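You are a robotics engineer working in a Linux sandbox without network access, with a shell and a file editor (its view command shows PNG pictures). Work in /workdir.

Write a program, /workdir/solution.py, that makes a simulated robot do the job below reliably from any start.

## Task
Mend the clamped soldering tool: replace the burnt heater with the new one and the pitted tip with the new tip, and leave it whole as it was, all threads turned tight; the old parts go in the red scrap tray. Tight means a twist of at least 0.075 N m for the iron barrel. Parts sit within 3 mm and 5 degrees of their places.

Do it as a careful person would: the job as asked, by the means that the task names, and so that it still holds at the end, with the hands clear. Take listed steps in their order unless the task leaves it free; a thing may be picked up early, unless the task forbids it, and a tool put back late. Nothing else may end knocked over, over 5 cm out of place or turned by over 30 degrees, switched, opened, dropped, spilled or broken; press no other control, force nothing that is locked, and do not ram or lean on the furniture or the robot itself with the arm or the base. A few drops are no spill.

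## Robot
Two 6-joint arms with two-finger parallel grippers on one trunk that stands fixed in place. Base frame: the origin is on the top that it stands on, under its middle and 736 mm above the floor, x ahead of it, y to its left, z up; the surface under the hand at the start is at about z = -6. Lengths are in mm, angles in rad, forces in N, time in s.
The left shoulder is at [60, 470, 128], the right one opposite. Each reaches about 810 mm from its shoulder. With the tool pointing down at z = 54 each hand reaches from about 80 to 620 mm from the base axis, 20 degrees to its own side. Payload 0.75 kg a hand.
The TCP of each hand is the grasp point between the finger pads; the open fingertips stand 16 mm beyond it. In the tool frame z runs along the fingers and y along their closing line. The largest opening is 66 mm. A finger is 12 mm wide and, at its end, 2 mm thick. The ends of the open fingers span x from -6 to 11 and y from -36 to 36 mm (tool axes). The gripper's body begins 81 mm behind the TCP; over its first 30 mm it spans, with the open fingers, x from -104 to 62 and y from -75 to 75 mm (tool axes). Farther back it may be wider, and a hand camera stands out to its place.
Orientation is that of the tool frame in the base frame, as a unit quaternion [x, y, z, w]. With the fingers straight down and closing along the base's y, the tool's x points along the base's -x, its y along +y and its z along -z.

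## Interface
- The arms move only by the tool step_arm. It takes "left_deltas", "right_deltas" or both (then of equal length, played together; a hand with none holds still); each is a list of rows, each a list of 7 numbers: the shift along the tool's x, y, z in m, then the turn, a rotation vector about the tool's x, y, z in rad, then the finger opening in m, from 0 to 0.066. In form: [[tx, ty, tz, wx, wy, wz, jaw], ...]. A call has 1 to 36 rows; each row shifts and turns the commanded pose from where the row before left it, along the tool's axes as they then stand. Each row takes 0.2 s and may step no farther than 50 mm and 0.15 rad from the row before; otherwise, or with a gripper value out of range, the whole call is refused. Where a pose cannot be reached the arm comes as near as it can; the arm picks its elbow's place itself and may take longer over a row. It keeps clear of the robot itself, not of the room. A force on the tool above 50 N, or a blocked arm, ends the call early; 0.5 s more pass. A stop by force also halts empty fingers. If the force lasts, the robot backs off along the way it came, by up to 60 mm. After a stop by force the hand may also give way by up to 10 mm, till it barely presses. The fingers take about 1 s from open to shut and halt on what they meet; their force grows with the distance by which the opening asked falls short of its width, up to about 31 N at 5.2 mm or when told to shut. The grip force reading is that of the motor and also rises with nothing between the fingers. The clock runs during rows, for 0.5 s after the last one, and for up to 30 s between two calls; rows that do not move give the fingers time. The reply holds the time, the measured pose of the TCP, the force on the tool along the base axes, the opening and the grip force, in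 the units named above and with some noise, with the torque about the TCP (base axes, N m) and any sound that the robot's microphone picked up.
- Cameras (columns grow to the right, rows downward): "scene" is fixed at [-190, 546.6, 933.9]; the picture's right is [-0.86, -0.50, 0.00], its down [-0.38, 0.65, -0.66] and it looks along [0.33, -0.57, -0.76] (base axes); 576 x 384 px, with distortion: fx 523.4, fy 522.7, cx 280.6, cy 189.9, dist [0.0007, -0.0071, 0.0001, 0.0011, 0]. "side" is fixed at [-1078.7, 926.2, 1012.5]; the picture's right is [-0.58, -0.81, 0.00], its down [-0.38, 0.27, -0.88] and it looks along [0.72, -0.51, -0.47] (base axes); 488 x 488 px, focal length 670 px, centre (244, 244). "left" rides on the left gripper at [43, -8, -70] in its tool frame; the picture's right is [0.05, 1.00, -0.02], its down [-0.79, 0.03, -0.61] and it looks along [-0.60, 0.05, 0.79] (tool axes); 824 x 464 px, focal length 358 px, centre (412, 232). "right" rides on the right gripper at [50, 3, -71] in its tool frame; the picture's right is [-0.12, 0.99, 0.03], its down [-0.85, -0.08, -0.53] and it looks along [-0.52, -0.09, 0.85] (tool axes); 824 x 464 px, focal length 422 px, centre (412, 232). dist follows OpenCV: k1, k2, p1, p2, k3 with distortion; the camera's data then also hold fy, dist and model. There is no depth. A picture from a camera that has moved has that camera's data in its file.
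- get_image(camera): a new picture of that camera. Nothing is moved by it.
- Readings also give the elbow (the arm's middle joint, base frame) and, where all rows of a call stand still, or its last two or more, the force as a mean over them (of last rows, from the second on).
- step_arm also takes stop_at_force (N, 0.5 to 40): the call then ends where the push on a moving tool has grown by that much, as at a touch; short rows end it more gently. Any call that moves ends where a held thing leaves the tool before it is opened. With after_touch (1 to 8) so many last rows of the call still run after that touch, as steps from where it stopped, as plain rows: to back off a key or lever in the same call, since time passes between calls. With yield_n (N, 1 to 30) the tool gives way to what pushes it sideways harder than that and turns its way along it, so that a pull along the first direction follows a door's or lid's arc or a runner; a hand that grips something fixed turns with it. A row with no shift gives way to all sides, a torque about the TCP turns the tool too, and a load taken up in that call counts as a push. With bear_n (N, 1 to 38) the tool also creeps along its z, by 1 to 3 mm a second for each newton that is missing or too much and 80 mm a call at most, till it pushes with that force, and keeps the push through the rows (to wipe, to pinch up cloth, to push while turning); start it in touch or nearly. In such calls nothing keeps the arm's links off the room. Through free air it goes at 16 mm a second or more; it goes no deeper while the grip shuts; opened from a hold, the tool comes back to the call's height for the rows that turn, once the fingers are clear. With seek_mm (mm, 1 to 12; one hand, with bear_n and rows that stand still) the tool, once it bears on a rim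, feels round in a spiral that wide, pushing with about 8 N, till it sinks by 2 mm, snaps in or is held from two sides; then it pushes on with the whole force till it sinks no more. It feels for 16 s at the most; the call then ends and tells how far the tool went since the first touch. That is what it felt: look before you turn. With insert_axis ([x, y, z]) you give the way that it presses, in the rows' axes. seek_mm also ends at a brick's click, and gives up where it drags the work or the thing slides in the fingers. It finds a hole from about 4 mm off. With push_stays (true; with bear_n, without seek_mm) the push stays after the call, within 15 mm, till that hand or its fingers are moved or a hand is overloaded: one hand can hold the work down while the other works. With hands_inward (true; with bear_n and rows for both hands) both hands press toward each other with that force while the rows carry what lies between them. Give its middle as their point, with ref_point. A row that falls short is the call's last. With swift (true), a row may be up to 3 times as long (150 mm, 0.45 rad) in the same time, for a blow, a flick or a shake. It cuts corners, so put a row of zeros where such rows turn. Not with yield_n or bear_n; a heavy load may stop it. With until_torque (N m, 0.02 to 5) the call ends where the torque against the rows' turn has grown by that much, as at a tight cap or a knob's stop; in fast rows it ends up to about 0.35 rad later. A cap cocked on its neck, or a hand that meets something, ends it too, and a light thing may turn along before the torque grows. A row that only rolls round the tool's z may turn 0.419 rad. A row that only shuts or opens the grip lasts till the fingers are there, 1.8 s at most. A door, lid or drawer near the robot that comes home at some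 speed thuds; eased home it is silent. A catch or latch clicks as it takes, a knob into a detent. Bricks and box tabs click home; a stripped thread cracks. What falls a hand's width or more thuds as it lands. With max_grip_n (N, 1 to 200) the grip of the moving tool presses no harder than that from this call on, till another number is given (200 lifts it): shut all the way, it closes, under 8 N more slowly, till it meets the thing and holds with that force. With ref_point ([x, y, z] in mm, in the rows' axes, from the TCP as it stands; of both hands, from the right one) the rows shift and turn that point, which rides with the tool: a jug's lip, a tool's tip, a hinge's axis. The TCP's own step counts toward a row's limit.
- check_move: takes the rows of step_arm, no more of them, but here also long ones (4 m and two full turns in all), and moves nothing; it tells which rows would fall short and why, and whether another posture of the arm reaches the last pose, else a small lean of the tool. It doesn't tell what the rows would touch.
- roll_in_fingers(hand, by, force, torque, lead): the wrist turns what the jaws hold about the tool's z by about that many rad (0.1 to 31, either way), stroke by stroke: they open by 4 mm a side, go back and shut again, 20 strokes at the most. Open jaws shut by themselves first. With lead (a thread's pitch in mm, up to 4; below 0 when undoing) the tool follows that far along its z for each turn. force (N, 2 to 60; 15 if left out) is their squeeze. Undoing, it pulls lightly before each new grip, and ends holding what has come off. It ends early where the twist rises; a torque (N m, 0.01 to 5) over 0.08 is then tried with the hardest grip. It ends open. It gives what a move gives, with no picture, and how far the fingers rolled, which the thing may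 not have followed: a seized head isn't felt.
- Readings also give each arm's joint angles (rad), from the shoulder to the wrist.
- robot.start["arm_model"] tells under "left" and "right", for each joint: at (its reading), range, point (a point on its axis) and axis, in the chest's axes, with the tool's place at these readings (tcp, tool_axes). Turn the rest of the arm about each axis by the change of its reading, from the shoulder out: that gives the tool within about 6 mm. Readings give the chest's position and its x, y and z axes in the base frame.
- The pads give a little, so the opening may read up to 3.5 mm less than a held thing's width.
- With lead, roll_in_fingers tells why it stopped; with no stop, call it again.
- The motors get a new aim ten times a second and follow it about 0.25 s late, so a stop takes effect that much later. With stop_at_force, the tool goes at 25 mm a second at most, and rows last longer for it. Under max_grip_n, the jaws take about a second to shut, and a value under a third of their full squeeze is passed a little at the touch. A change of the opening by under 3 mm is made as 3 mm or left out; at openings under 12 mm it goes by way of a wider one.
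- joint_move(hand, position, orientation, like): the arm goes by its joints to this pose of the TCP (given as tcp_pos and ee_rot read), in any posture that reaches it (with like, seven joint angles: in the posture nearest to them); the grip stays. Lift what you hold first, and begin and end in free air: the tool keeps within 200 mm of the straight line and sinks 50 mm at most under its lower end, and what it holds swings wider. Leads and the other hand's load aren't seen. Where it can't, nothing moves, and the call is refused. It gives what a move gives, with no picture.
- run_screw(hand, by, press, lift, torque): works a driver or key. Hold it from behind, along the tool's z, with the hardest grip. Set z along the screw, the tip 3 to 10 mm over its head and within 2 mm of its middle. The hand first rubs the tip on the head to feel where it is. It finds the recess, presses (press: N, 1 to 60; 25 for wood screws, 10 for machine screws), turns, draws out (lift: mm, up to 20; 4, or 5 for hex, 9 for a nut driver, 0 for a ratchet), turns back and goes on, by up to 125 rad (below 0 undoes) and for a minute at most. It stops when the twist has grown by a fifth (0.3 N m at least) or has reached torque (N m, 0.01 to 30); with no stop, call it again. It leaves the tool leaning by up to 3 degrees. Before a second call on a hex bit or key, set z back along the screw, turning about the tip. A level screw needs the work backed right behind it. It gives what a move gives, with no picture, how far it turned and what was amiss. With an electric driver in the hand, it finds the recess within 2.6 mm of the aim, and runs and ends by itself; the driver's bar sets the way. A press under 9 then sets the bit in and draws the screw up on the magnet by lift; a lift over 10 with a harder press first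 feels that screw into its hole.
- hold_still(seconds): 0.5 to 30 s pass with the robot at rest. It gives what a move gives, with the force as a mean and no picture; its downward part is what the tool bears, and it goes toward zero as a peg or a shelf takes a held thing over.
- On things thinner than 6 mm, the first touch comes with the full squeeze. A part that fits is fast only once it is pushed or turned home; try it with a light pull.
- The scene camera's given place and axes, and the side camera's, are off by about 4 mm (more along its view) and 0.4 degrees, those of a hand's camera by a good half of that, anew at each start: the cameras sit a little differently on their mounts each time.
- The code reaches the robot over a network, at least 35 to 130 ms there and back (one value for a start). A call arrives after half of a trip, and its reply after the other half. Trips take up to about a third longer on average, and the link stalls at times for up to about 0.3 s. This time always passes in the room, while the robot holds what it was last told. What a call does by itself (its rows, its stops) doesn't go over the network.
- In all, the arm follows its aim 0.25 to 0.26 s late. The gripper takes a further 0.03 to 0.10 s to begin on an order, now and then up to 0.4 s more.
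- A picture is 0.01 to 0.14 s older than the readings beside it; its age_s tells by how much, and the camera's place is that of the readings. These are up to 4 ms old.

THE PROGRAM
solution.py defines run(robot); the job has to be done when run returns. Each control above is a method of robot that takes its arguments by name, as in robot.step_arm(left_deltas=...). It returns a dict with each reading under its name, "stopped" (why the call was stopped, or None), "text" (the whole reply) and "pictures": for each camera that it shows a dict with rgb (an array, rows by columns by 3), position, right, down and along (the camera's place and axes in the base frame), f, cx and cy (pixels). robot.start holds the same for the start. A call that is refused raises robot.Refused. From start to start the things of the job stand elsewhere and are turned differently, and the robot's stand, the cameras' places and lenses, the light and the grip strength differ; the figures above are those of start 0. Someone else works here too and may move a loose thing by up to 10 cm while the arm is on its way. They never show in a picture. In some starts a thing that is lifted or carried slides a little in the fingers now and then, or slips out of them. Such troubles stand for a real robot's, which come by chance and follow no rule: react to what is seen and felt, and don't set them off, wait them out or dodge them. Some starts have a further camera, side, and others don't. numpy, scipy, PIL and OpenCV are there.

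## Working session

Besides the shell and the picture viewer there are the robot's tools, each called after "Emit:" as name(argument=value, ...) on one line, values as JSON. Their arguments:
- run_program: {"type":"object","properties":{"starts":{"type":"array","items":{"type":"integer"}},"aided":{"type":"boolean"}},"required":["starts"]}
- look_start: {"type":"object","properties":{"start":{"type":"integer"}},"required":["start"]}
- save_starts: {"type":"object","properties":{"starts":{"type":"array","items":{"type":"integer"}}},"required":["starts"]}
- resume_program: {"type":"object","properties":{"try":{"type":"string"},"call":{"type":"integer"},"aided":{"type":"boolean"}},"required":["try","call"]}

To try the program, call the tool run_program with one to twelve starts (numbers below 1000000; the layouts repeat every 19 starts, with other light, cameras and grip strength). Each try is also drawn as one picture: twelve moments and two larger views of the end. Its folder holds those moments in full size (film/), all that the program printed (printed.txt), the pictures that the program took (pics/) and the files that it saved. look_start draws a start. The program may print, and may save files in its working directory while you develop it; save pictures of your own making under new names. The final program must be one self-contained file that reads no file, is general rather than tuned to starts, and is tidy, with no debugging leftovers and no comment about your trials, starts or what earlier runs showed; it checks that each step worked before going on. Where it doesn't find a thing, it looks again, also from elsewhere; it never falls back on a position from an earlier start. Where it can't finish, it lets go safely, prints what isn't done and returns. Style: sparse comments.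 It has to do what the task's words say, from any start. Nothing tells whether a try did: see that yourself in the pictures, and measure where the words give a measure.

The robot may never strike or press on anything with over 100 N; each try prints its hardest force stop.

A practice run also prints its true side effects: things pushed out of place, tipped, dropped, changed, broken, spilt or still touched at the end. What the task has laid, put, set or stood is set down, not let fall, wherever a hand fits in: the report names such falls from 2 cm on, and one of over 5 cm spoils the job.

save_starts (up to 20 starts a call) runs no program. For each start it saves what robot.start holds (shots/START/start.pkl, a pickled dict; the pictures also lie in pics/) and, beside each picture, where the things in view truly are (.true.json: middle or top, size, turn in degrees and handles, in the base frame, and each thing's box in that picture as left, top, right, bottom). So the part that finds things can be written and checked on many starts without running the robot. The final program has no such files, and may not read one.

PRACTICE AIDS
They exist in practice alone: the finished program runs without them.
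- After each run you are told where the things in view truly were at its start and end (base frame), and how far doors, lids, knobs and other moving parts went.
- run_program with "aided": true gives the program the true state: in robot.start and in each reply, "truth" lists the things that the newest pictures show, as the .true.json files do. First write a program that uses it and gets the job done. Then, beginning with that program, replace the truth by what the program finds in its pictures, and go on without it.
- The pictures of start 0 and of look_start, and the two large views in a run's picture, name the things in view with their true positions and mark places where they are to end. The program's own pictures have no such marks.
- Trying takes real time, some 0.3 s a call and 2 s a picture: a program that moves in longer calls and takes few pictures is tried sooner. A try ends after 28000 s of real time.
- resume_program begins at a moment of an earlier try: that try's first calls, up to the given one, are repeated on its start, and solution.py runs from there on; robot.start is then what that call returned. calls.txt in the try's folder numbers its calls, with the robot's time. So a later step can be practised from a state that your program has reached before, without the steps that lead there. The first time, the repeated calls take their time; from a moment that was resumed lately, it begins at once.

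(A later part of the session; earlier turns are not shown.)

```bash
cd /workdir/dev/src; cat a_head.py d_parts.py e_world.py m_bench.py
```

```text
"""Mend a clamped soldering iron: new heater, new tip, barrel tight, old parts in the scrap tray."""
import contextlib
import itertools
from collections import namedtuple

import cv2
import numpy as np
from scipy.spatial.transform import Rotation

UP = np.array([0.0, 0.0, 1.0])


class Trouble(Exception):
    """A step that could not be done."""


class Slipped(Exception):
    """A part has slipped from the fingers."""


def unit(v):
    v = np.asarray(v, float)
    return v / np.maximum(np.linalg.norm(v, axis=-1, keepdims=True), 1e-12)


def norm(v):
    return float(np.linalg.norm(v))


def level(v):
    return np.array([v[0], v[1], 0.0])


def heading(angle):
    return np.array([np.cos(angle), np.sin(angle), 0.0])


def bearing(v):
    return float(np.arctan2(v[1], v[0]))


def turn(vector):
    return cv2.Rodrigues(np.asarray(vector, float))[0]


def turn_vector(matrix):
    return Rotation.from_matrix(matrix).as_rotvec()


def swing(a, b):
    """The least rotation that takes direction a to direction b."""
    c = np.cross(a, b)
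    return turn(unit(c) * np.arctan2(norm(c), a @ b))


def lean(azimuth, tilt, roll=0.0):
    """Tool axes for fingers that point down, leaning by tilt toward azimuth."""
    z = np.sin(tilt) * heading(azimuth) - np.cos(tilt) * UP
    x = -np.cos(tilt) * heading(azimuth) - np.sin(tilt) * UP
    return np.column_stack([x, np.cross(z, x), z]) @ turn(roll * UP)


# Heights count from the handle's shoulder, with each part in its place.
HANDLE = [(11.25, -44, 0), (11.25, -23, 0), (10.03, -22.9, 0), (10.25, -12.8, 0), (13.0, -5.5, 0), (13.0, 0, 1)]
THREAD = [(8.35, 0, 0), (8.35, 9, 0), (6.8, 10.6, 0)]
PIN = [(2.0, 1, 1), (2.5, 2, 0), (2.5, 10.6, 0)]
COLLAR = [(5.75, 10.6, 1), (5.75, 21.45, 1), (2.1, 22.6, 0)]
ROD = [(2.1, 72.4, 0), (1.4, 73.3, 1)]
TIP = [(3.35, 46.9, 1), (3.35, 75, 0), (2.55, 76.2, 0), (2.55, 82.6, 0), (0.44, 94.4, 1)]
BARREL = [(12.81, 0, 1), (12.81, 23.35, 0), (11.19, 28.0, 1), (5.3, 28.0, 1), (5.3, 76.5, 0), (4.06, 79, 1)]
WHOLE = Solid(HANDLE + [(12.81, 0, 0)] + BARREL[1:] + [(2.7, 79, 1)] + TIP[3:])
HEATER = Solid(PIN + COLLAR + ROD, low=10.6)
BARE = Solid(HANDLE + THREAD)
SHOULDER_HEIGHT = 150.0
TIGHT = 0.075


class World:
    """A Kalman filter over the arms' reading errors, the parts' size and the things' places."""

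    def __init__(self):
        self.x, self.cov, self.slots = np.zeros(0), np.zeros((0, 0)), {}

    def put(self, name, value, spread):
        value = np.atleast_1d(value)
        if name not in self.slots:
            self.slots[name] = slice(len(self.x), len(self.x) + len(value))
            self.x, self.cov = np.r_[self.x, value], np.pad(self.cov, (0, len(value)))
        slot = self.slots[name]
        self.x[slot], self.cov[slot], self.cov[:, slot] = value, 0, 0
        self.blur(name, spread)

    def blur(self, name, spread):
        slot = self.slots[name]
        self.cov[slot, slot] += np.eye(slot.stop - slot.start) * np.square(spread)

    def __getitem__(self, name):
        return self.x[self.slots[name]].copy()

    @property
    def size(self):
        return float(self["size"][0])

    def slopes(self, function):
        x, columns = self.x, []
        value = function()
        for step in np.eye(len(x)) * 1e-5:
            self.x = x + step
            columns.append((function() - value) / 1e-5)
        self.x = x
        return value, np.column_stack(columns)

    def spread(self, function):
        slopes = self.slopes(function)[1]
        return np.sqrt(np.diag(slopes @ self.cov @ slopes.T))

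    def surprise(self, misfit, noise):
        value, slopes = self.slopes(misfit)
        return float(value @ np.linalg.solve(slopes @ self.cov @ slopes.T + noise, value))

    def learn(self, misfit, noise):
        """Move the estimates so that misfit() comes within its noise (a covariance) of zero."""
        prior = self.x
        for _ in range(3):
            value, slopes = self.slopes(misfit)
            gain = self.cov @ slopes.T @ np.linalg.inv(slopes @ self.cov @ slopes.T + noise)
            self.x = prior - gain @ (value + slopes @ (prior - self.x))
        self.cov = self.cov - gain @ slopes @ self.cov
        self.cov = (self.cov + self.cov.T) / 2


class Thing:
    """A round part whose middle and axis the filter follows, in the room or in a hand."""

    def __init__(self, world, name, solid, grip=None, depth=0):
        """It is gripped at the height grip, and is free of its seat once it has been lifted by depth."""
        self.world, self.name, self.solid, self.pivot = world, name, solid, solid.middle
        self.low, self.high = solid.heights[[0, -1]]
        self.holder, self.grip, self.depth = None, grip, depth

    def put(self, foot, spread, tilt, axis=UP, holder=None):
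        middle, self.holder = foot + axis * self.pivot * self.world.size, holder
        if holder:
            position, tool = holder.pose()
            middle, axis = (middle - position) @ tool, axis @ tool
        self.world.put(self.name, np.r_[middle, axis], 0.0)
        self.blur(spread, tilt)

    def blur(self, spread, tilt):
        self.world.blur(self.name, np.r_[np.ones(3) * spread, np.ones(3) * tilt])

    def guess(self):
        middle, axis = self.world[self.name].reshape(2, 3)
        if self.holder:
            position, tool = self.holder.pose()
            middle, axis = position + tool @ middle, tool @ axis
        axis, size = unit(axis), self.world.size
        return Sighting(self.solid, middle - axis * self.pivot * size, axis, size)

    def at(self, height):
        return self.guess().at(height)


class Chain:
    """The six turning joints of an arm."""

    JOINTS = [0, 1, 3, 4, 5, 6]

    def __init__(self, model, chest):
        self.at, self.limits, self.points, axes = (np.array(model[k], float)[self.JOINTS]
                                                   for k in ("at", "range", "point", "axis"))
        self.axes, self.points, self.tcp = unit(axes), self.points + chest, np.array(model["tcp"]) + chest
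        self.tool = Rotation.from_matrix(np.array(model["tool_axes"]).T).as_matrix()

    def links(self, q):
        spin, shift, points, axes = np.eye(3), np.zeros(3), [], []
        for point, axis, angle in zip(self.points, self.axes, q - self.at):
            points.append(spin @ point + shift)
            axes.append(spin @ axis)
            spin = spin @ turn(axis * angle)
            shift = points[-1] - spin @ point
        return spin @ self.tcp + shift, spin @ self.tool, np.array(points), np.array(axes)

    def pose(self, q):
        return self.links(q)[:2]

    def jacobian(self, q, point=np.zeros(3)):
        position, tool, points, axes = self.links(q)
        return np.vstack([np.cross(axes, position + tool @ point - points).T, axes.T])

    def solve(self, position, tool, q, limits=(-9, 9)):
        """Joint angles near q for a pose, and by how many mm they miss it."""
        weights = np.repeat([1.0, 200.0], 3)
        for _ in range(40):
            now, axes, points, spins = self.links(q)
            error = np.r_[position - now, cv2.Rodrigues(tool @ axes.T)[0][:, 0]] * weights
            if norm(error) < 0.01:
                break
            jacobian = np.vstack([np.cross(spins, now - points).T, spins.T]) * weights[:, None]
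            step = np.linalg.solve(jacobian.T @ jacobian + 4 * np.eye(6), jacobian.T @ error)
            q = np.clip(q + step * min(1.0, 0.4 / np.abs(step).max()), *limits)
        return q, norm(error)


class Bench:
    """The two arms and what they know of the room."""

    def __init__(self, robot):
        self.world = World()
        self.robot = robot  # dev
        self.world.put("size", 0.95, 0.06)
        self.arms = [Arm(robot, name, self.world) for name in ("left", "right")]
        self.iron = Thing(self.world, "iron", WHOLE)
        self.barrel = Thing(self.world, "barrel", Solid(BARREL), 19)
        self.old_heater = Thing(self.world, "burnt heater", HEATER, 36, 11)
        self.old_tip = Thing(self.world, "pitted tip", Solid(TIP), 62, 28)
        self.heater = Thing(self.world, "new heater", HEATER, 45, 11)
        self.tip = Thing(self.world, "new tip", Solid(TIP), 74, 18)
        self.stack, self.standing, self.lying, self.lost = [self.iron], [], [], None
        self.block = self.tray = None
        self.charts, self.rooms, self.slopes = {}, {}, {}

    @property
    def table(self):
        return self.iron.at(-SHOULDER_HEIGHT)[2]

    def nearest(self, place):
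        return min(self.arms, key=lambda arm: norm(level(place) - arm.base))

    def other(self, arm):
        return self.arms[arm is self.arms[0]]

    def facing(self, arm):
        return bearing(self.iron.at(0) - arm.base)

    def home(self, arm, toward=None):
        way = level(self.iron.at(0) if toward is None else toward) - arm.base
        arm.move(arm.base + unit(way) * min(250.0, norm(way) - 180) + UP * 320, lean(bearing(way), 0.3), 35)

    def obstacles(self, arm, but=()):
        balls = [MAST, beads(arm.base, arm.base + UP * 150, 75), beads(self.iron.at(-150), self.iron.at(-100), 70)]
        if self.block and self.tip not in self.standing + self.stack:
            balls.append(beads(*(self.block.middle + UP * 35 + self.block.along * by for by in (-25, 25)), 40))
        for thing in self.stack + self.standing:
            if thing not in but:
                balls.append(beads(thing.at(thing.low), thing.at(thing.high), thing.solid.radii.max()))
        return np.vstack(balls)

    def cost(self, arm, position, tool, obstacles, jaw):
        """Zero for a pose that is in easy reach and leaves the hand room."""
        q, miss = arm.solve(position, tool, arm.solve(position, lean(bearing(position - arm.base), 0.3))[0])
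        hand = hand_balls(position, tool, jaw)
        room = gap(hand, np.vstack([obstacles, beads(*arm.chain.links(q)[2][1:3], 35)]))
        doubt = np.clip(20 - gap(hand, self.slopes[arm]), 0, 40) if len(self.slopes.get(arm, ())) else 0
        return 10 * miss + 100 * max(0.45 - abs(q[4]), 0) + doubt + max(25 - room, 0) + 2 * max(8 - room, 0)

    def choose(self, arm, poses, obstacles, jaw=30):
        """The best of these poses, each given as (extra cost, position, tool)."""
        best = min(poses, key=lambda pose: pose[0] + self.cost(arm, *pose[1:], obstacles, jaw))
        note("choose", arm.name, best[0], self.cost(arm, *best[1:], obstacles, jaw), best[1], best[2][:, 2])  # dev
        return best[1:]

    def stance(self, arm, place, tilt, but=(), jaw=30, side=0.0):
        azimuth = bearing(place - arm.base)
        poses = [(8 * abs(by - side), place, lean(azimuth + by, tilt)) for by in np.arange(-7, 8) * 0.2]
        return self.choose(arm, poses, self.obstacles(arm, but), jaw)[1]

    def observe(self, eye, things):
        """Take one picture and sight all these things in it, the plainest first; gives those that were found."""
        worker, found = self.other(eye), []
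        view = eye.look(worker if norm(worker.pose()[0] - things[0].at(0)) < 180 else None)
        screens = {thing: [other for other in things if other is not thing] for thing in things}
        things = sorted(things, key=lambda thing: -thing.guess().showing(view, [s.guess() for s in screens[thing]]))
        for least in (0.58, 0.42):
            found += [thing for thing in things if thing not in found and eye.sight(thing, view, screens[thing], least)]
        return found

    def look_round(self, arm, place, side=0.0):
        """Pictures of a place from three sides, and from about 200 mm."""
        azimuth, arm.jaw, views = bearing(place - arm.base), 66.0, []
        for wish in (side - 0.6, side + 0.6, side):
            tools = [(10 * abs(by - wish) - 20 * tilt, lean(azimuth + by, tilt))
                     for by in np.arange(-6, 7) * 0.2 for tilt in (0.0, -0.15, -0.3)]
            arm.move(*self.choose(arm, [(cost, place - tool @ (-101, 0, 76), tool) for cost, tool in tools],
                                  self.obstacles(arm), arm.jaw))
            views.append(arm.look())
        return views

    def find_iron(self):
        for arm in self.arms:
            position, tool = arm.pose()
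            arm.move(level(position) + UP * max(position[2], 350), tool)
        for ahead in (60, 200, -60, 130):
            found = []
            for arm in self.arms:
                self.home(arm, (self.arms[0].base + self.arms[1].base) / 2 + (ahead, 0, 0))
            for arm in self.arms:
                arm.calibrate()
                view = arm.look()
                feet = grid(arm.base + UP * 0.92 * SHOULDER_HEIGHT, 630, 3).reshape(-1, 3)
                middles = feet[view.lookup(vivid(view.smooth), view.project(feet - UP * 20), False)] + UP * WHOLE.middle
                found.append(search(view, WHOLE, middles, view.uprights(0.07), self.world.size, 5, 0.03, 15))
            best = max(found, key=lambda seen: seen.match)
            note("iron", [(s.match, s.foot) for s in found], [arm.mount_match for arm in self.arms])  # dev
            self.iron.put(best.foot, 20, 0.002)
            if min(best.match, *(arm.mount_match for arm in self.arms)) > 0.5:
                if all([arm.sight(self.iron) for arm in self.arms]):
                    break
        else:
            raise Trouble("the iron is not to be seen")
        for arm in self.arms:
            for azimuth in self.facing(arm) + np.array([-0.35, 0.35]):
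                arm.move(self.iron.at(115) - heading(azimuth) * 75, lean(azimuth, 0.4))
                arm.sight(self.iron)
            self.home(arm)
            arm.sight(self.iron)

    def scan(self, arm, farther=0):
        """Chart the table round an arm."""
        views = []
        for by in (-0.6, 0, 0.6, 1.2):
            azimuth = self.facing(arm) + by * np.sign(arm.base[1])
            for reach in (200, 300) if arm.load else (175 + farther,):
                arm.move(arm.base + heading(azimuth) * reach + UP * 350, lean(azimuth, farther / 400 - 0.12), 35)
                views.append(arm.look_past_load())
                note("sweep", arm.name, self.table, view=views[-1])  # dev
        self.charts[arm] = Chart(views, arm.base + UP * (self.table + 10), 600, 3)
        if not arm.load:
            self.rooms[arm], self.slopes[arm] = self.charts[arm].clearings(arm.base, self.iron.at(0))
        self.home(arm)

    def find_patch(self, kind, afresh):
        for farther in (0, 60, -20):
            for arm in self.arms:
                if afresh or arm not in self.charts:
                    self.scan(arm, farther)
            best = max((chart.patch(kind, self.iron.at(0), 520) for chart in self.charts.values()),
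                       key=lambda patch: patch.match)
            note("patches", kind.name, best)  # dev
            if best.match > 0.42:
                return best
            afresh = True
        raise Trouble(f"the {kind.name} is not to be seen")

    def find(self, thing, views, place, reach, others=(), upright=True):
        """Find a thing that stands or lies on a surface near a place, by what the views agree on."""
        size, screens, solid = self.world.size, [other.guess() for other in others], thing.solid
        middles = grid(place, reach, 1.5 if upright else 2).reshape(-1, 3)
        for screen in screens:
            middles = middles[np.linalg.norm((middles - screen.at(screen.solid.middle))[:, :2], axis=1) > 18 * upright]
        middles = middles + UP * size * (solid.middle - solid.lowest if upright else 0.8 * solid.radii.max())
        found = []
        for view in views:
            axes = view.uprights(0.04) if upright else [heading(angle) for angle in np.arange(72) * np.pi / 36]
            seen = search(view, solid, middles, axes, size, 2, 0.02, 6 if upright else 10, screens, 6 if upright else 14)
            shift, tilt = (3, 0.02) if upright else (4, 0.04)
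            matches = sorted(locate(other, seen, shift, tilt, screens, tries=2).match for other in views)
            found.append((np.mean(matches[-2:]) + 0.2 * matches[0], seen))
            note("find", upright, thing.name, np.array(matches), seen.at(solid.middle), seen.axis, view=view, seen=[seen])  # dev
        merit, seen = max(found, key=lambda entry: entry[0])
        self.forget(thing)
        if merit > (0.55 if upright else 0.7):
            axis = UP if upright else unit(level(seen.axis))
            thing.put(seen.at(thing.pivot) - axis * thing.pivot * size, 4, 0.01 if upright else 0.05, axis)
            (self.standing if upright else self.lying).append(thing)
        return thing in self.standing + self.lying

    def forget(self, thing):
        for things in (self.stack, self.standing, self.lying):
            if thing in things:
                things.remove(thing)

    def find_spares(self, parts, attempt):
        """Find the spares on their block; gives the arm that is to take the first of them."""
        block = self.block = self.find_patch(BLOCK, attempt > 0)
        arm, top = self.nearest(block.middle), level(block.middle) + UP * (self.table + BLOCK.top * self.world.size)
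        views, found = self.look_round(arm, top + UP * 15, 0.2 * attempt), []
        for part in parts:
            if self.find(part, views, top, 80, found):
                found.append(part)
        return arm, parts[0] in found

    def free_spot(self, arm):
        """Bare table in easy reach, away from the work."""
        self.block = self.find_patch(BLOCK, False)
        chart, room = self.charts[arm], self.rooms[arm]
        for thing in self.standing:
            room = np.minimum(room, np.linalg.norm((chart.points - thing.at(0))[..., :2], axis=2) - 30)
        reach = np.linalg.norm((chart.points - arm.base)[..., :2], axis=2)
        detour = np.linalg.norm((chart.points - arm.base - 260 * heading(self.facing(arm)))[..., :2], axis=2)
        merit = np.minimum(room, 90) - 0.12 * detour - np.maximum(abs(reach - 290) - 85, 0)
        best = np.unravel_index(merit.argmax(), merit.shape)
        note("spot", chart.points[best], room[best])  # dev
        if room[best] < 35:
            raise Trouble("there is no room to stand the barrel")
        return level(chart.points[best]) + UP * self.table
```

```bash
cd /workdir/dev/src; cat f_arm.py g_room.py; cd ..; cat tr.sh lg.sh sm.sh cl.py
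```

```text
PINCH = np.array([1.5, 0.0, 6.0])
PLAIN = 70  # mm of outline by which a thing can be told from its background


class Arm:
    """One arm, steered by its joints so that their friction can be made up for."""

    FRICTION = np.array([0.0028, 0.0175, 0.0062, 0.0035, 0.0065, 0.003])
    STIFFNESS = np.array([155, 125, 300, 62, 105, 12.6]) * 1000
    JUMP = np.array([0.0015, 0.006, 0.004, 0.004, 0.0045, 0.004])

    def __init__(self, robot, name, world):
        self.robot, self.name, self.world = robot, name, world
        start = robot.start
        self.chain = Chain(start["arm_model"][name], np.array(start["chest position"]))
        self.base = level(self.chain.points[0])
        world.put(name + " joints", np.zeros(6), np.radians([1.0, 0.8, 0.8, 2.5, 1.8, 2.5]))
        world.put(name + " shift", [0, 0, -2.0], 2.5)
        self.read(start)
        self.aim = self.chain.pose(self.q)
        self.jaw, self.load, self.width, self.mount_match = 66.0, None, 0.0, 0.0
        self.slack, self.friction, self.way = np.zeros(6), self.FRICTION.copy(), np.zeros(6)
        camera = View(start["pictures"][name])
        position, tool = self.aim
        self.told_mount = self.mount = (camera.place - position) @ tool, camera.axes @ tool

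    def read(self, reply):
        self.reply = reply
        self.opening = reply[self.name + "_opening"]
        self.wrench = np.r_[reply[self.name + "_ft_force"], reply[self.name + "_ft_torque"]]
        self.q = self.chain.solve(np.array(reply[self.name + "_tcp_pos"]),
                                  Rotation.from_quat(reply[self.name + "_ee_rot"]).as_matrix(),
                                  np.array(reply[self.name + "_joint angles"])[Chain.JOINTS])[0]

    def pose(self, q=None):
        """Where the tool truly is, as far as is known."""
        position, tool = self.chain.pose((self.q if q is None else q) + self.world[self.name + " joints"])
        return position + self.world[self.name + " shift"], tool

    def solve(self, position, tool, q=None):
        offsets = self.world[self.name + " joints"]
        q, miss = self.chain.solve(position - self.world[self.name + " shift"], tool,
                                   (self.q if q is None else q) + offsets,
                                   (self.chain.limits + (0.06, -0.06)).T + offsets)
        return q - offsets, miss

    def step(self, rows, **options):
        before = self.q
        self.read(self.robot.step_arm(**{self.name + "_deltas": np.array(rows).tolist()}, **options))
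        travel = np.abs(self.q - before)
        self.world.blur(self.name + " joints", np.minimum(travel, 0.002) + 0.004 * travel)
        self.world.blur(self.name + " shift", 0.1 + min(2.5 * norm(travel), 1.5))
        stopped = self.reply["stopped"] or "out of reach" in self.reply["text"]
        if stopped:
            self.aim, self.slack, self.way = self.chain.pose(self.q), np.zeros(6), np.zeros(6)
        if self.load and self.opening < 0.6 * self.width:
            raise Slipped(f"the {self.load.name} slips from the fingers")
        return stopped

    def command(self, aims, rest=1, **options):
        """Send the motors through these joint angles, one row each."""
        rows, poses = [], []
        position, tool = self.aim
        for q in aims:
            goal, axes = self.chain.pose(q)
            shift, spin = goal - position, turn_vector(tool.T @ axes)
            parts = int(max(norm(shift) / 49, norm(spin) / 0.148)) + 1
            for _ in range(parts):
                rows.append([*(shift @ tool / 1000 / parts), *(spin / parts), self.jaw / 1000])
                tool = tool @ turn(spin / parts)
            position = goal
        rows += [[0.0] * 6 + [self.jaw / 1000]] * rest
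        if len(aims):
            self.aim = position, axes
        return any(self.step(rows[i:i + 36], **options) for i in range(0, len(rows), 36))

    def follow(self, path, learn=True, lift=0.0, **options):
        """Go through joint angles, with each aim ahead of its joint by that joint's friction."""
        way, last, aims = np.zeros(6), self.q, []
        turned, load = self.q.copy(), self.chain.jacobian(self.q)[2] * lift / self.STIFFNESS
        for q in path:
            now = np.where(np.abs(q - last) > 2e-4, np.sign(q - last), way)
            turned = np.where(now != way, last, turned)
            way, last = now, np.where(np.abs(q - last) > 2e-4, q, last)
            aims.append(q + np.clip(self.slack + way * self.friction + load, -0.108, 0.108))
        stopped = self.command(aims, **options)
        if learn and not stopped:
            self.adapt(path[-1], way, (self.q - turned) * way > 0.002, 0.25)
        return stopped

    def adapt(self, goal, way, moved, rate):
        """Learn sag and friction from how far the joints that moved fell short."""
        short, reversed_ = (goal - self.q) * moved, moved & (way == -self.way)
        self.friction = np.clip(self.friction + rate * short * way * reversed_,
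                                0.3 * self.FRICTION, 2.5 * self.FRICTION)
        self.slack += short * np.where(reversed_, 0.6 - rate, 0.55)
        self.way = np.where(moved, way, self.way)

    def line(self, position, tool, pace):
        start, axes = self.pose()
        spin = turn_vector(tool @ axes.T)
        count = int(max(norm(position - start), 200 * norm(spin)) / pace) + 1
        path = [self.q]
        for t in np.arange(1, count + 1) / count:
            path.append(self.solve(start + t * (position - start), turn(t * spin) @ axes, path[-1])[0])
        return path[1:]

    def move(self, position, tool, pace=25.0, **options):
        """Go along a line; begin it anew if it was cut short by anything but a touch."""
        if self.follow(self.line(position, tool, pace), **options):
            if not any(word in str(self.reply["stopped"]) for word in ("force", "blocked")):
                self.follow(self.line(position, tool, pace), **options)

    def settle(self, position, tool, within=(0.8, 1.5, 0.015), point=np.zeros(3), above=0.0, tries=8):
        """Nudge single joints until a point of the tool is within (sideways, upward, turned) of its goal.

        Up is along the shoulder's arc, so that sink() can then cover the last way, above.
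        """
        arc = self.chain.jacobian(self.q, point)[:3, 1]
        arc, shear = arc / arc[2], np.eye(6)
        shear[:2, 2] = -arc[:2]
        weights = shear / np.array([within[0], within[0], within[1], within[2], within[2], 4 * within[2]])[:, None]
        urge = np.zeros(6)
        for attempt in range(tries + 1):
            now, axes = self.pose()
            error = weights @ np.r_[position + arc * above - now - axes @ point, turn_vector(tool @ axes.T)]
            worst = max(norm(error[:2]), abs(error[2]), norm(error[3:]))
            if worst < 1 or attempt == tries:
                note("settle", self.name, attempt, np.linalg.solve(weights @ np.linalg.inv(shear), error) * [1, 1, 1, 57, 57, 57])  # dev
                return worst < 1
            jacobian = weights @ self.chain.jacobian(self.q, point)
            choices = []
            for used in itertools.product((False, True), repeat=6):
                used, step = np.array(used), np.zeros(6)
                if used.any():
                    step[used] = np.linalg.lstsq(jacobian[:, used], error, rcond=None)[0]
                    jump = np.sign(step) * np.maximum(np.abs(step), self.JUMP)
                    scatter = jacobian[:, used] * 0.5 * self.JUMP[used]
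                    choices.append((norm(error - jacobian @ jump) ** 2 + norm(scatter) ** 2, step, jump))
            _, step, jump = min(choices, key=lambda choice: choice[0])
            way, before = np.sign(step), self.q
            urge = np.where(urge * way > 0, urge, 0)
            self.command([before + step + self.slack + way * self.friction + urge])
            moved = (self.q - before) * way > 0.0012
            self.adapt(before + (step + jump) / 2 + urge, way, moved, 0.35)
            urge = np.where(moved, 0, 1.3 * urge + 0.5 * way * self.JUMP)

    def sink(self, depth):
        """Go down by the shoulder alone, while friction keeps the other joints still; tells how far it went."""
        height, count = self.pose()[0][2], int(abs(depth) / 2) + 1
        step = -np.eye(6)[1] * depth / self.chain.jacobian(self.q)[2, 1] / count
        self.follow([self.q + step * (i + 1) for i in range(count)], learn=False)
        note("sink", depth, height - self.pose()[0][2], self.wrench)  # dev
        return height - self.pose()[0][2]

    def drive(self, position, tool, most, step=5.0):
        """Go straight up or down in short steps, with up to most newtons where something resists."""
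        way, force = np.sign(position[2] - self.pose()[0][2]), 0.0
        while force <= most:
            left = way * (position[2] - self.pose()[0][2])
            if left < 1.5:
                return True
            self.move(position - UP * way * (left - min(left + 1, 3.0 if force else step)), tool, 2.5,
                      learn=False, lift=way * force)
            gained = left - way * (position[2] - self.pose()[0][2])
            note("drive", force, gained, self.pose()[0] - position, self.wrench, self.opening)  # dev
            if way < 0 and "snap" in str(self.reply.get("heard")):
                return True
            force = force + 4 if gained < 1.2 else 0.0 if gained > 5 else force
        return False

    def relax(self):
        self.command([self.q + self.slack])

    def roll(self, angle, pace=0.4, **options):
        """Turn about the tool's z by the last joint alone."""
        count = int(abs(angle) / pace) + 1
        self.aim = self.aim[0], self.aim[1] @ turn(UP * angle)
        return self.step([[0.0] * 5 + [angle / count, self.jaw / 1000]] * count, **options)

    def grip(self, jaw, **options):
        self.jaw = float(jaw)
        self.command([], rest=2, **options)

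    def release(self, jaw):
        self.load = None
        self.relax()
        self.grip(jaw)

    def held_point(self, height):
        position, tool = self.pose()
        return (self.load.at(height) - position) @ tool

    def slant(self):
        """The tool's tilt with which the load stands upright."""
        x, _, z = self.load.guess().axis @ self.pose()[1]
        return float(np.arctan2(-x, -z))

    def upright(self, tool):
        """The tool axes near these with which the load stands upright."""
        return swing(tool @ (self.load.guess().axis @ self.pose()[1]), UP) @ tool

    def look(self, other=None):
        picture = self.robot.get_image(camera=self.name)["pictures"][self.name]
        view = View(picture)
        tool = Rotation.from_matrix(view.axes.T @ self.told_mount[1]).as_matrix()
        self.q = self.chain.solve(view.place - tool @ self.told_mount[0], tool, self.q)[0]
        self.world.blur(self.name + " shift", 0.3)
        view.place, view.axes = self.camera()
        finger_mask(view, *self.pose(), self.opening)
        if other:
            position, tool = other.pose()
            finger_mask(view, position, tool, other.opening, [np.sign((view.place - position) @ tool[:, 1])])
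        return view

    def look_past_load(self):
        view = self.look()
        if self.load:
            uv = np.clip(self.load.guess().outline(view, swell=2.0)[0], -9999, 9999).astype(np.int32)
            cv2.fillConvexPoly(view.hidden, cv2.convexHull(uv), 1)
        return view

    def camera(self):
        position, tool = self.pose()
        return position + tool @ self.mount[0], self.mount[1] @ tool.T

    def calibrate(self):
        pictures, openings = [], []
        for jaw in (30, 66):
            self.grip(jaw)
            pictures.append(self.robot.get_image(camera=self.name)["pictures"][self.name])
            openings.append(self.opening)
        *mount, match = fit_mount(pictures, openings, *self.told_mount)
        if match > self.mount_match:
            self.mount, self.mount_match = mount, match

    def sight(self, thing, view=None, screens=(), least=0.45):
        """Find a thing near where it is expected, and learn from where it shows."""
        world, view = self.world, view or self.look()
        guess, screens = thing.guess(), [screen.guess() for screen in screens]
        if guess.showing(view, screens) < 15:
            return False

        def in_camera():
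            (place, axes), now = self.camera(), thing.guess()
            return np.r_[axes @ (now.at(thing.solid.middle) - place) / now.size, axes @ now.axis]

        spread, far = world.spread(in_camera), norm(in_camera()[:3])
        shift, tilt = 1.2 * spread[:3].max() + 1.0, 1.2 * spread[3:].max() + 0.01
        seen = locate(view, guess, shift, tilt, screens, max(shift, 0.04 * far))
        if seen.match < 0.62 and guess.showing(view, screens) > PLAIN:
            wider = locate(view, guess, shift + 4, tilt + (0.1 if thing.holder else 0.03), screens, shift + 0.06 * far)
            seen = wider if wider.match > max(seen.match + 0.1, 0.55) else seen
        showing = seen.showing(view, screens)
        note("sight", self.name, thing.name, round(seen.match, 2), showing, seen.at(thing.solid.middle) - thing.at(thing.solid.middle), np.degrees(seen.axis[:2]), spread[:3], world.size, view=view, seen=[seen])  # dev
        if seen.match < least or showing < 25:
            return False
        middle, axis = view.axes @ (seen.at(thing.solid.middle) - view.place) / seen.size, view.axes @ seen.axis
        across = unit(np.cross(middle, axis))
        frame = np.array([across, np.cross(across, unit(middle)), unit(middle)])

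        def misfit():
            now = in_camera()
            return np.r_[frame @ (now[:3] - middle), np.array([across, np.cross(axis, across)]) @ (now[3:] - axis)]

        slender = far / np.ptp(thing.solid.sides[:, 1])
        floor = [0.05 + 0.0007 * far, 0.1 + 0.0012 * far, 0.005 * far * slender, 0.0015 * slender, 0.012 * slender]
        noise = np.diag(np.square(floor)) + 4 * seen.cov
        for _ in range(12):
            if world.surprise(misfit, noise) < 16:
                break
            note("surprise", world.surprise(misfit, noise))  # dev
            if showing < PLAIN or seen.match < 0.55:
                return False
            if thing.holder is not self:
                world.blur(self.name + " shift", 1.5)
                world.blur(self.name + " joints", 0.005)
            if thing.grip:
                thing.blur(2.0, 0.04)
        world.learn(misfit, noise)
        view.place, view.axes = self.camera()
        return True


def beads(a, b, radius):
    """Balls (x, y, z, radius) in a row from a to b."""
    points = np.linspace(a, b, int(1.5 * norm(np.subtract(b, a)) / max(radius, 8)) + 2)
    return np.column_stack([points, np.full(len(points), radius)])


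def hand_balls(position, tool, jaw):
    balls = [(46, 0, -78, 24), (-78, 0, -96, 28), (-35, 0, -110, 30), (0, 0, -125, 42), (0, 0, -195, 45)]
    for side in (-1, 1):
        balls += [(0, side * 54, -96, 24), (0, side * (jaw / 2 + 14), -50, 24), (0, side * (jaw / 2 + 6), -18, 13),
                  (2, side * jaw / 2, 6, 7)]
    balls = np.array(balls, float)
    return np.column_stack([position + balls[:, :3] @ tool.T, balls[:, 3]])


def gap(balls, others):
    return float((np.linalg.norm(balls[:, None, :3] - others[:, :3], axis=2) - balls[:, 3:] - others[:, 3]).min())


MAST = np.vstack([beads((0, 0, 0), (0, 0, 85), 52), beads((-8, 0, 135), (-156, 36, 589), 24)])


def grid(place, reach, step):
    ticks = np.arange(-reach, reach + 1e-6, step)
    return place + np.stack([*np.meshgrid(ticks, ticks, indexing="ij"), np.zeros((len(ticks),) * 2)], -1)


def vivid(rgb):
    """Whether a colour is a strong one from red to yellow."""
    hue, strength, light = np.moveaxis(cv2.cvtColor(rgb.astype(np.float32), cv2.COLOR_RGB2HSV), -1, 0)
    return ((hue + 25) % 360 < 110) & (strength > 0.4) & (light > 30)


Kind = namedtuple("Kind", "name redness length width top")
TRAY = Kind("scrap tray", (0.62, 2.0), 148, 118, 4)
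BLOCK = Kind("spares block", (0.1, 0.65), 122, 69, 21)
Patch = namedtuple("Patch", "match middle along")


class Chart:
    """A level of the room seen from above, put together from views."""

    def __init__(self, views, place, reach, step):
        self.points, self.step = grid(place, reach, step), step
        self.rgb, best = np.zeros(self.points.shape, np.float32), np.full(self.points.shape[:2], 5.0)
        self.rough = np.zeros(best.shape)
        for view in views:
            uv = view.project(self.points)
            free = np.pad(1 - view.hidden[1:-1, 1:-1], 1)
            margin = view.lookup(cv2.distanceTransform(free, cv2.DIST_L2, 3), uv)
            rgb, better = view.lookup(cv2.blur(view.smooth, (3, 3)), uv), margin > best
            rough = cv2.morphologyEx(np.log(rgb.mean(2) + 8), cv2.MORPH_GRADIENT, np.ones((3, 3)))
            self.rgb[better], self.rough[better] = rgb[better], rough[better]
            best = np.maximum(best, margin)
        self.seen = best > 5

    def patch(self, kind, near, reach):
        """The oblong near a place that is most like this kind of thing, as far as it is seen."""
        tint = -np.diff(np.log(self.rgb + 8))
        lit = tint[self.rgb.mean(2) > 40].reshape(-1, 2)
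        if len(lit) < 100:
            return Patch(0.0, near, heading(0))
        red, yellow = np.moveaxis(tint - np.median(lit[lit.sum(1) <= np.percentile(lit.sum(1), 40)], 0), -1, 0)
        warmth = (red + yellow) * self.seen * (red > kind.redness[0]) * (red < kind.redness[1]) * (yellow < 0.95)
        away = np.linalg.norm((self.points - near)[..., :2], axis=2) / reach
        offsets, found = grid(np.zeros(3), 120, self.step), []

        def total(image, kernel):
            return cv2.filter2D(image.astype(np.float32), -1, kernel.astype(np.float32), borderType=cv2.BORDER_CONSTANT)

        for angle in np.arange(24) * np.pi / 24:
            beyond = np.maximum(np.abs(offsets @ heading(angle)) - kind.length / 2,
                                np.abs(offsets @ heading(angle + np.pi / 2)) - kind.width / 2)
            inside, ring = beyond < 0, np.abs(beyond - 18) < 6
            seen = total(self.seen, inside)
            doubt = 0.2 * (1 - total(self.seen, ring) / ring.sum()) + 0.1 * away + (away > 1)
            for least in (0.35, 0.5, 0.65):
                match = (total(warmth > least, 2.0 * inside - 3.0 * ring) - seen) / (seen + 0.3 * inside.sum())
                match += 0.3 * least - doubt
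                best = np.unravel_index(match.argmax(), match.shape)
                found.append(Patch(float(match[best]), self.points[best], heading(angle)))
        return max(found, key=lambda patch: patch.match)

    def clearings(self, start, end):
        """How far each point is from anything but bare table (as it looks between two places),
        and balls along the faces of light things that may stand tall on it."""
        shade, way = np.log(self.rgb + 8), level(end - start)
        plain = self.seen & ~vivid(self.rgb)
        along, aside = ((self.points - start) @ axis for axis in (unit(way), np.cross(UP, unit(way))))
        sample = plain & (along > 150) & (along < norm(way) - 70) & (np.abs(aside) < 100)
        odd = cv2.blur(shade, (2, 2)) - np.median(shade[sample], 0)
        bare = plain & (np.ptp(odd, axis=2) < 0.14) & (np.abs(odd.mean(2)) < 0.5)
        bare &= self.rough < 0.07 + 3 * np.median(self.rough[sample])
        bare = cv2.morphologyEx(bare.astype(np.uint8), cv2.MORPH_OPEN, np.ones((7, 7)))
        room, depth = (cv2.distanceTransform(mask, cv2.DIST_L2, 5) * self.step for mask in (bare, 1 - bare))
        light = cv2.blur((plain & (odd.mean(2) > 0) & (bare == 0)).astype(np.float32), (15, 15)) > 0.45
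        tall = (light & (depth > 25) & (depth < 125))[::7, ::7]
        points, depth = self.points[::7, ::7][tall], depth[::7, ::7][tall]
        return room, np.column_stack([points + np.outer(2.8 * (depth - 25), UP), np.full(len(points), 20.0)])


#!/bin/bash
# compact trace
W=200 /workdir/dev/lg.sh $1 ${2:-0} ${3:-9999} 'offset|settle|sink|drive|seize|>>|swung|tipped' | sed 's/\[//g; s/\]//g' | awk '/offset/{printf "\n%s o(%.1f %.1f %.1f|%.1f %.1f|%s%s) ", $1,$4,$5,$6,$7,$8,$9,$10;next} /settle/{printf "s%s ", $5;next} /sink/{printf "sink%.0f/%.0f ", $5,$4;next} /drive/{printf "d%d:%.0f(%.0f,%.0f) ", $4,$5,$6,$7;next} {printf "{%s} ", substr($0,1,75)}'; echo
#!/bin/bash
# lg.sh run [from] [to] [grep]
awk -v a=${2:-0} -v b=${3:-99999} '{n=substr($1,2)+0; if(n>=a&&n<=b)print}' /workdir/runs/$1/log.txt | grep -v "stops so far" | grep -E "${4:-.}" | tr -s ' ' | sed 's/\[ /[/g; s/ \]/]/g' | cut -c1-${W:-170}
#!/bin/bash
# sm.sh runprefix [grep] : short summary
for d in /workdir/runs/$1*; do r=$(basename $d); echo "== $r"; /workdir/dev/lg.sh $r 0 9999 "${2:->>|seize|TROUBLE|CRASH|fitted|gap}" | sed 's/stopped in row \([0-9]*\) (\([a-z]*\) hand)/r\1/; s/step_arm None//; s/ \[.stopped.*//' | grep -v "heard: pop\|heard: snap"; grep -A30 CRASH $d/log.txt | tail -4; done
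from common import *
for d in calls(sys.argv[1]):
    if int(sys.argv[2])<=d[0]<=int(sys.argv[3]):
        o=d[3]; k=list(d[2])[0]; n=k[:-7]; print(d[0],n[0],len(d[2][k]),*o[n+'_tcp_pos'],'op',o[n+'_opening'],'q6 %.2f'%o[n+'_joint angles'][6],'F',*o[n+'_ft_force'],o.get('heard') or '',(o['stopped'] or '')[30:60])
```

```bash
cd /workdir/dev; ls ../runs | grep 025; ./tr.sh 025_start65 | cut -c1-400 | head -30; python3 cl.py 025_start65 30 75 | cut -c1-130
```

```text
025_start52
025_start60
025_start65
025_start66
025_start67
025_start68
s1 s7 s3 s1 s2 s1 d0:2(0,0) d0:1(-0,0) 
#85 o(-0.0 0.0 4.1|-0.2 -0.1|2,2) s8 
#96 o(0.1 -0.1 4.0|-0.1 -0.0|2,2) s8 {#105 126s >> step_arm stopped in row 4 (left hand): the force on the tool p} 
#108 o(-0.0 -0.1 4.1|-0.3 -0.1|2,2) {#109 128s >> step_arm stopped in row 2 (left hand): the held thing left the} d0:0(-0,0) s5 s2 d0:0(0,0) d4:-0(0,0) s2 d0:4(-0,1) 
#157 o(0.1 -0.2 16.8|-0.1 0.3|2,2) s0 
#160 o(0.2 -0.2 16.8|-0.1 0.3|2,2) s0 
#164 o(0.1 0.2 30.8|-0.1 0.2|3,2) s0 
#167 o(0.1 0.1 30.9|-0.1 0.2|3,2) s0 
#171 o(-0.7 0.5 48.2|0.1 0.2|3,3) s5 
#179 o(0.0 -0.4 45.0|0.3 0.1|3,3) s2 
#185 o(0.6 0.3 71.5|0.1 -0.4|4,3) {#186 211s tipped 0.709 0.593 v102} 
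#190 o(-0.2 -0.7 108.4|-0.0 0.0|4,4) 
31 l 10 184.0 23.2 283.9 op 65.9 q6 0.02 F -3.3 11.7 -8.6  
33 l 3 182.9 20.5 236.5 op 49.9 q6 0.01 F 4.6 -13.2 5.0  
35 l 3 180.5 22.0 202.6 op 49.9 q6 0.02 F 3.8 -12.0 3.6  
37 l 5 184.0 24.0 173.1 op 49.9 q6 0.01 F -1.2 -0.9 2.2  
39 l 2 181.7 23.6 172.9 op 49.9 q6 0.01 F -1.4 4.2 -2.7  
40 l 2 182.1 23.7 172.9 op 49.9 q6 0.01 F -0.9 3.0 -1.9  
41 l 2 182.2 23.9 172.9 op 40.2 q6 0.01 F -0.8 4.1 -3.0  
42 l 4 182.4 24.3 173.0 op 40.2 q6 -1.48 F -0.1 -0.9 -0.6  
43 l 2 181.0 23.8 172.9 op 40.2 q6 -1.48 F 0.1 0.8 -1.2  
44 l 2 180.7 23.8 172.9 op 40.2 q6 -1.48 F 1.3 -2.5 -0.4  
45 l 2 180.7 23.8 172.9 op 40.2 q6 -1.48 F 1.8 -1.9 0.7  
46 l 2 180.7 23.8 172.9 op 40.2 q6 -1.48 F 0.6 -2.6 -0.8  
47 l 2 178.7 23.0 173.0 op 40.2 q6 -1.47 F 0.0 1.6 -2.3  
48 l 2 180.6 23.8 173.0 op 40.2 q6 -1.47 F -1.6 3.3 -3.1  
49 l 2 180.5 23.9 173.0 op 40.2 q6 -1.49 F -0.1 1.6 -1.4  
50 l 2 180.4 24.3 173.2 op 24.6 q6 -1.49 F 0.2 -2.0 -0.6  
51 l 8 182.3 24.8 173.6 op 24.2 q6 1.50 F 0.2 6.5 0.1  
52 l 2 182.3 24.9 173.6 op 24.2 q6 1.51 F -1.1 3.7 0.4  
53 l 2 182.4 25.4 173.5 op 40.2 q6 1.50 F -1.8 3.7 -3.7  
54 l 8 183.0 24.7 175.1 op 40.2 q6 -1.48 F 0.8 -4.3 2.1  
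55 l 2 180.8 24.1 175.2 op 40.2 q6 -1.48 F 0.9 -0.1 -1.3  
56 l 2 180.8 24.1 175.2 op 40.2 q6 -1.48 F 0.9 0.3 -0.4  
57 l 2 180.4 24.0 175.2 op 40.2 q6 -1.48 F 0.3 -0.1 0.1  
58 l 2 179.2 23.8 175.2 op 24.6 q6 -1.47 F -0.6 4.4 -0.9  
59 l 8 183.2 25.0 176.0 op 24.6 q6 1.51 F 3.2 2.6 2.3  
60 l 2 183.2 25.1 176.0 op 24.6 q6 1.52 F -0.2 1.5 -0.3  
61 l 2 183.2 25.1 176.2 op 39.4 q6 1.52 F -1.4 3.7 -3.8  
62 l 8 183.0 25.6 176.7 op 39.4 q6 -1.48 F 0.2 0.8 -1.6  
63 l 2 180.3 24.0 175.5 op 39.4 q6 -1.48 F 1.0 -4.4 2.3  
64 l 2 180.3 24.2 174.8 op 25.0 q6 -1.48 F 1.8 -5.2 6.0  
65 l 8 182.4 24.8 175.2 op 25.0 q6 1.51 F 2.4 -1.3 7.6  
66 l 2 182.4 24.9 175.2 op 25.0 q6 1.52 F -1.6 6.7 -7.3  
67 l 2 182.4 24.9 175.2 op 39.8 q6 1.52 F -0.9 4.1 -3.2  
68 l 8 182.0 24.9 175.2 op 39.8 q6 -1.48 F -0.2 0.4 -1.3  
69 l 2 180.3 24.7 175.4 op 39.8 q6 -1.49 F 0.0 3.5 -1.8  
70 l 2 178.9 24.1 175.2 op 39.8 q6 -1.48 F -1.3 1.2 -1.7  
71 l 2 178.6 23.7 175.2 op 24.6 q6 -1.48 F 1.8 -5.7 1.6  
72 l 8 183.9 25.2 176.3 op 24.2 q6 1.51 F 3.5 2.1 3.7  
73 l 2 184.0 25.3 176.3 op 24.2 q6 1.52 F -0.6 -3.1 3.1  
74 l 2 184.0 25.3 176.3 op 40.2 q6 1.52 F 0.0 0.2 -1.0  
75 l 8 184.1 26.1 175.6 op 40.2 q6 -1.47 F 0.5 -2.0 -0.1  
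```

```bash
cd /workdir/dev; ./tr.sh 025_start52 | cut -c1-500 | head -50
```

```text
s3 s0 s0 s1 s2 s4 s4 d0:0(0,-0) d4:3(0,0) 
#85 o(0.2 0.0 1.6|-0.4 0.2|2,2) s8 
#96 o(0.3 -0.1 0.4|-0.3 0.3|2,2) d0:0(-0,0) s5 s4 s5 d0:2(0,-0) d0:1(0,-0) d4:-0(0,-0) s1 d0:1(0,-0) d4:0(0,-0) s1 d0:1(0,-0) d4:0(0,-0) s1 d0:4(0,-0) 
#169 o(-0.8 -0.1 17.0|0.2 -0.1|2,2) s1 
#173 o(-0.7 -0.1 17.1|0.3 -0.1|2,2) s3 
#180 o(-0.2 -0.3 26.2|-0.0 0.2|3,2) s1 
#184 o(-0.1 0.0 26.3|-0.2 0.3|3,2) s0 
#188 o(0.0 -0.4 38.7|-0.3 0.2|3,3) s0 
#191 o(0.1 -0.5 38.7|-0.4 0.2|3,3) s0 
#195 o(-0.0 -0.0 63.4|-0.0 -0.2|4,3) {#196 236s tipped 0.713 0.609 v106} 
#200 o(-0.0 -0.2 96.8|-0.1 -0.1|4,4) 
```

```bash
cd /workdir/dev; python3 cl.py 025_start65 76 156 | cut -c1-130 | awk '$3>2 || $1<86 || $1>103' | head -60; echo; python3 cl.py 025_start52 76 112 | cut -c1-130
```

```text
76 l 2 179.5 24.3 172.1 op 40.2 q6 -1.48 F 2.7 -6.5 2.8  
77 l 2 179.5 23.9 171.6 op 24.6 q6 -1.48 F 1.8 -3.1 1.9  
78 l 8 182.9 24.9 172.4 op 24.6 q6 1.52 F 3.2 -0.6 4.4  
79 l 3 183.1 25.4 174.4 op 24.6 q6 1.53 F -0.9 4.0 -23.3  
80 l 3 182.9 25.1 175.9 op 24.2 q6 1.52 F -2.2 5.8 -22.8  
81 l 4 182.8 25.1 180.6 op 24.2 q6 1.52 F -0.8 6.7 -27.7  
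82 l 6 182.9 24.4 180.7 op 24.2 q6 1.12 F -1.6 9.1 -29.3  
104 l 2 183.1 23.6 179.7 op 24.6 q6 1.10 F 0.6 -0.8 -16.3  
105 l 5 183.2 23.4 186.9 op 24.2 q6 1.11 F 1.9 -6.1 13.7  the force on the tool passed i
109 l 2 182.2 23.4 200.2 op 10.1 q6 1.10 F -1.5 4.0 -6.9  the held thing left the tool; 
110 l 2 182.2 23.4 200.2 op 10.1 q6 1.10 F -1.2 3.3 -6.9  
111 l 3 182.1 23.6 200.2 op 10.1 q6 1.10 F 3.2 -9.7 8.8  
112 l 2 182.2 23.6 200.2 op 10.1 q6 1.10 F 1.8 -5.4 6.4  
113 l 2 182.0 24.3 200.4 op 49.9 q6 1.10 F -1.9 7.2 -4.6  
114 l 10 196.8 -20.6 285.3 op 49.9 q6 1.11 F -1.2 -0.4 1.3  
115 l 10 124.6 222.5 344.9 op 49.9 q6 0.02 F 0.7 -5.4 4.6  
116 r 6 115.9 -230.8 324.4 op 65.9 q6 0.04 F -2.1 -3.2 -5.6  
117 l 9 166.9 89.4 217.5 op 65.9 q6 0.00 F -0.8 -0.3 3.9  
120 l 7 122.0 228.6 333.5 op 65.9 q6 0.04 F 0.8 -1.1 -4.1  
121 r 8 150.8 -112.0 222.9 op 65.9 q6 0.05 F 0.9 -0.2 3.6  
123 l 10 184.1 21.5 284.0 op 65.9 q6 0.01 F -3.2 12.9 -7.7  
125 l 3 184.5 18.8 232.8 op 49.9 q6 0.01 F 4.8 -13.0 5.0  
127 l 3 183.5 22.4 202.7 op 49.9 q6 0.01 F 3.5 -12.5 3.4  
129 l 5 183.6 23.1 173.6 op 49.9 q6 0.02 F 2.7 -10.9 2.5  
131 l 2 182.8 25.1 173.0 op 49.9 q6 0.02 F 0.4 -1.7 -1.8  
132 l 2 183.5 23.3 176.4 op 49.9 q6 0.02 F -1.2 1.9 -2.2  
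133 l 2 183.4 23.3 176.4 op 49.9 q6 0.02 F 1.9 -5.1 1.5  
134 l 2 182.0 24.4 174.2 op 49.9 q6 0.02 F 2.4 -7.0 2.2  
135 l 2 182.1 23.7 174.3 op 49.9 q6 0.02 F 0.6 -2.0 0.6  
136 l 2 182.3 23.8 174.3 op 49.9 q6 0.02 F 0.7 -4.0 0.7  
137 l 2 182.7 24.2 174.3 op 40.2 q6 0.02 F 0.7 -0.5 -1.5  
138 l 4 183.1 24.1 173.7 op 40.2 q6 -1.47 F 0.7 -3.6 -0.2  
139 l 2 180.8 24.8 173.5 op 40.2 q6 -1.48 F 1.0 -0.3 -0.8  
140 l 2 180.4 24.7 173.5 op 40.2 q6 -1.48 F 0.8 -1.6 0.0  
141 l 2 180.4 24.4 173.5 op 24.2 q6 -1.49 F 1.1 -2.3 -0.7  
142 l 8 182.5 25.0 174.2 op 24.2 q6 1.50 F 2.3 -1.4 2.7  
143 l 3 182.5 25.1 174.3 op 24.2 q6 1.51 F -0.7 1.3 -20.5  
144 l 3 182.5 25.1 174.3 op 24.2 q6 1.50 F -1.1 2.8 -21.5  
145 l 2 182.5 25.1 174.3 op 24.2 q6 1.50 F 1.5 -5.3 0.2  
146 l 2 182.7 25.1 174.3 op 40.2 q6 1.50 F 0.2 -0.8 -0.9  
147 l 8 182.5 25.2 174.2 op 40.2 q6 -1.48 F 2.2 -6.9 2.9  
148 l 2 180.5 24.7 173.7 op 40.2 q6 -1.48 F 1.8 -3.8 1.0  
149 l 2 179.3 24.6 173.7 op 40.2 q6 -1.48 F 3.0 -9.0 2.0  
150 l 2 179.1 24.2 173.2 op 24.6 q6 -1.48 F 2.1 -7.8 3.2  
151 l 8 183.2 25.0 173.9 op 24.6 q6 1.50 F 4.2 -5.6 3.7  
152 l 3 183.1 25.7 177.5 op 24.6 q6 1.51 F 0.6 -1.0 -5.3  
153 l 4 182.9 26.9 185.1 op 24.6 q6 1.51 F 0.0 -0.3 -5.0  
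154 l 5 183.3 24.3 186.4 op 24.6 q6 1.11 F -0.1 2.8 -0.3  

76 r 2 97.5 -68.8 160.4 op 40.0 q6 1.50 F -0.1 1.5 -1.0  
77 r 2 97.5 -68.8 160.4 op 22.0 q6 1.50 F 0.2 2.6 0.1  
78 r 8 95.0 -68.8 161.1 op 21.6 q6 -1.49 F -0.2 0.6 -0.4  
79 r 3 95.2 -68.9 161.4 op 21.6 q6 -1.49 F -1.0 1.9 -17.9  
80 r 3 95.3 -68.7 164.6 op 21.6 q6 -1.49 F -0.1 1.1 -20.3  
81 r 4 95.3 -68.4 166.2 op 21.2 q6 -1.49 F -0.5 0.0 -30.2  
82 r 29 96.8 -68.5 165.7 op 21.2 q6 1.29 F 2.0 -1.4 -17.8  
86 r 2 96.8 -68.5 167.2 op 22.0 q6 1.29 F -0.9 -1.2 -21.2  
87 r 2 96.3 -68.4 170.4 op 21.2 q6 1.30 F 1.3 8.9 -11.8  
88 r 2 96.3 -68.4 170.6 op 21.2 q6 1.30 F -0.1 6.2 -17.7  
89 r 2 96.4 -68.4 170.7 op 21.2 q6 1.30 F 0.3 12.6 -14.8  
90 r 2 96.4 -68.4 170.7 op 21.2 q6 1.31 F -0.6 5.1 -20.7  
91 r 2 96.4 -68.4 170.7 op 21.2 q6 1.31 F -0.2 12.2 -14.2  
92 r 2 96.5 -68.4 170.8 op 21.2 q6 1.31 F -1.0 11.8 -12.1  
93 r 2 96.5 -68.4 170.8 op 21.2 q6 1.31 F 1.7 11.4 -13.4  
97 r 2 95.8 -69.6 197.4 op 8.3 q6 1.30 F 0.4 12.3 -18.9  
98 r 2 95.8 -69.6 197.4 op 8.3 q6 1.30 F 0.5 13.4 -16.4  
99 r 3 95.7 -69.5 197.4 op 8.6 q6 1.30 F 0.1 6.4 -0.9  
100 r 2 95.8 -69.7 197.5 op 8.6 q6 1.31 F 1.6 12.6 -12.3  
101 r 2 95.7 -72.2 212.7 op 50.0 q6 1.31 F -0.2 -0.3 -4.7  
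102 r 9 94.9 -84.4 319.7 op 50.0 q6 1.31 F -1.4 -9.1 -6.7  
103 r 17 70.8 -264.8 343.2 op 50.0 q6 0.01 F -1.0 3.8 4.9  
104 l 7 73.8 217.3 324.7 op 65.9 q6 0.01 F -0.9 -0.5 -4.8  
105 r 9 96.2 -149.2 200.1 op 65.9 q6 -0.01 F -1.4 -0.1 4.4  
108 r 7 73.1 -252.7 328.4 op 65.9 q6 -0.01 F 0.8 -3.3 -6.3  
109 l 10 55.3 65.6 194.8 op 65.9 q6 0.83 F 0.6 0.2 3.9  
111 r 9 94.1 -69.4 274.4 op 65.9 q6 -0.02 F -1.5 -8.2 -5.7  
```

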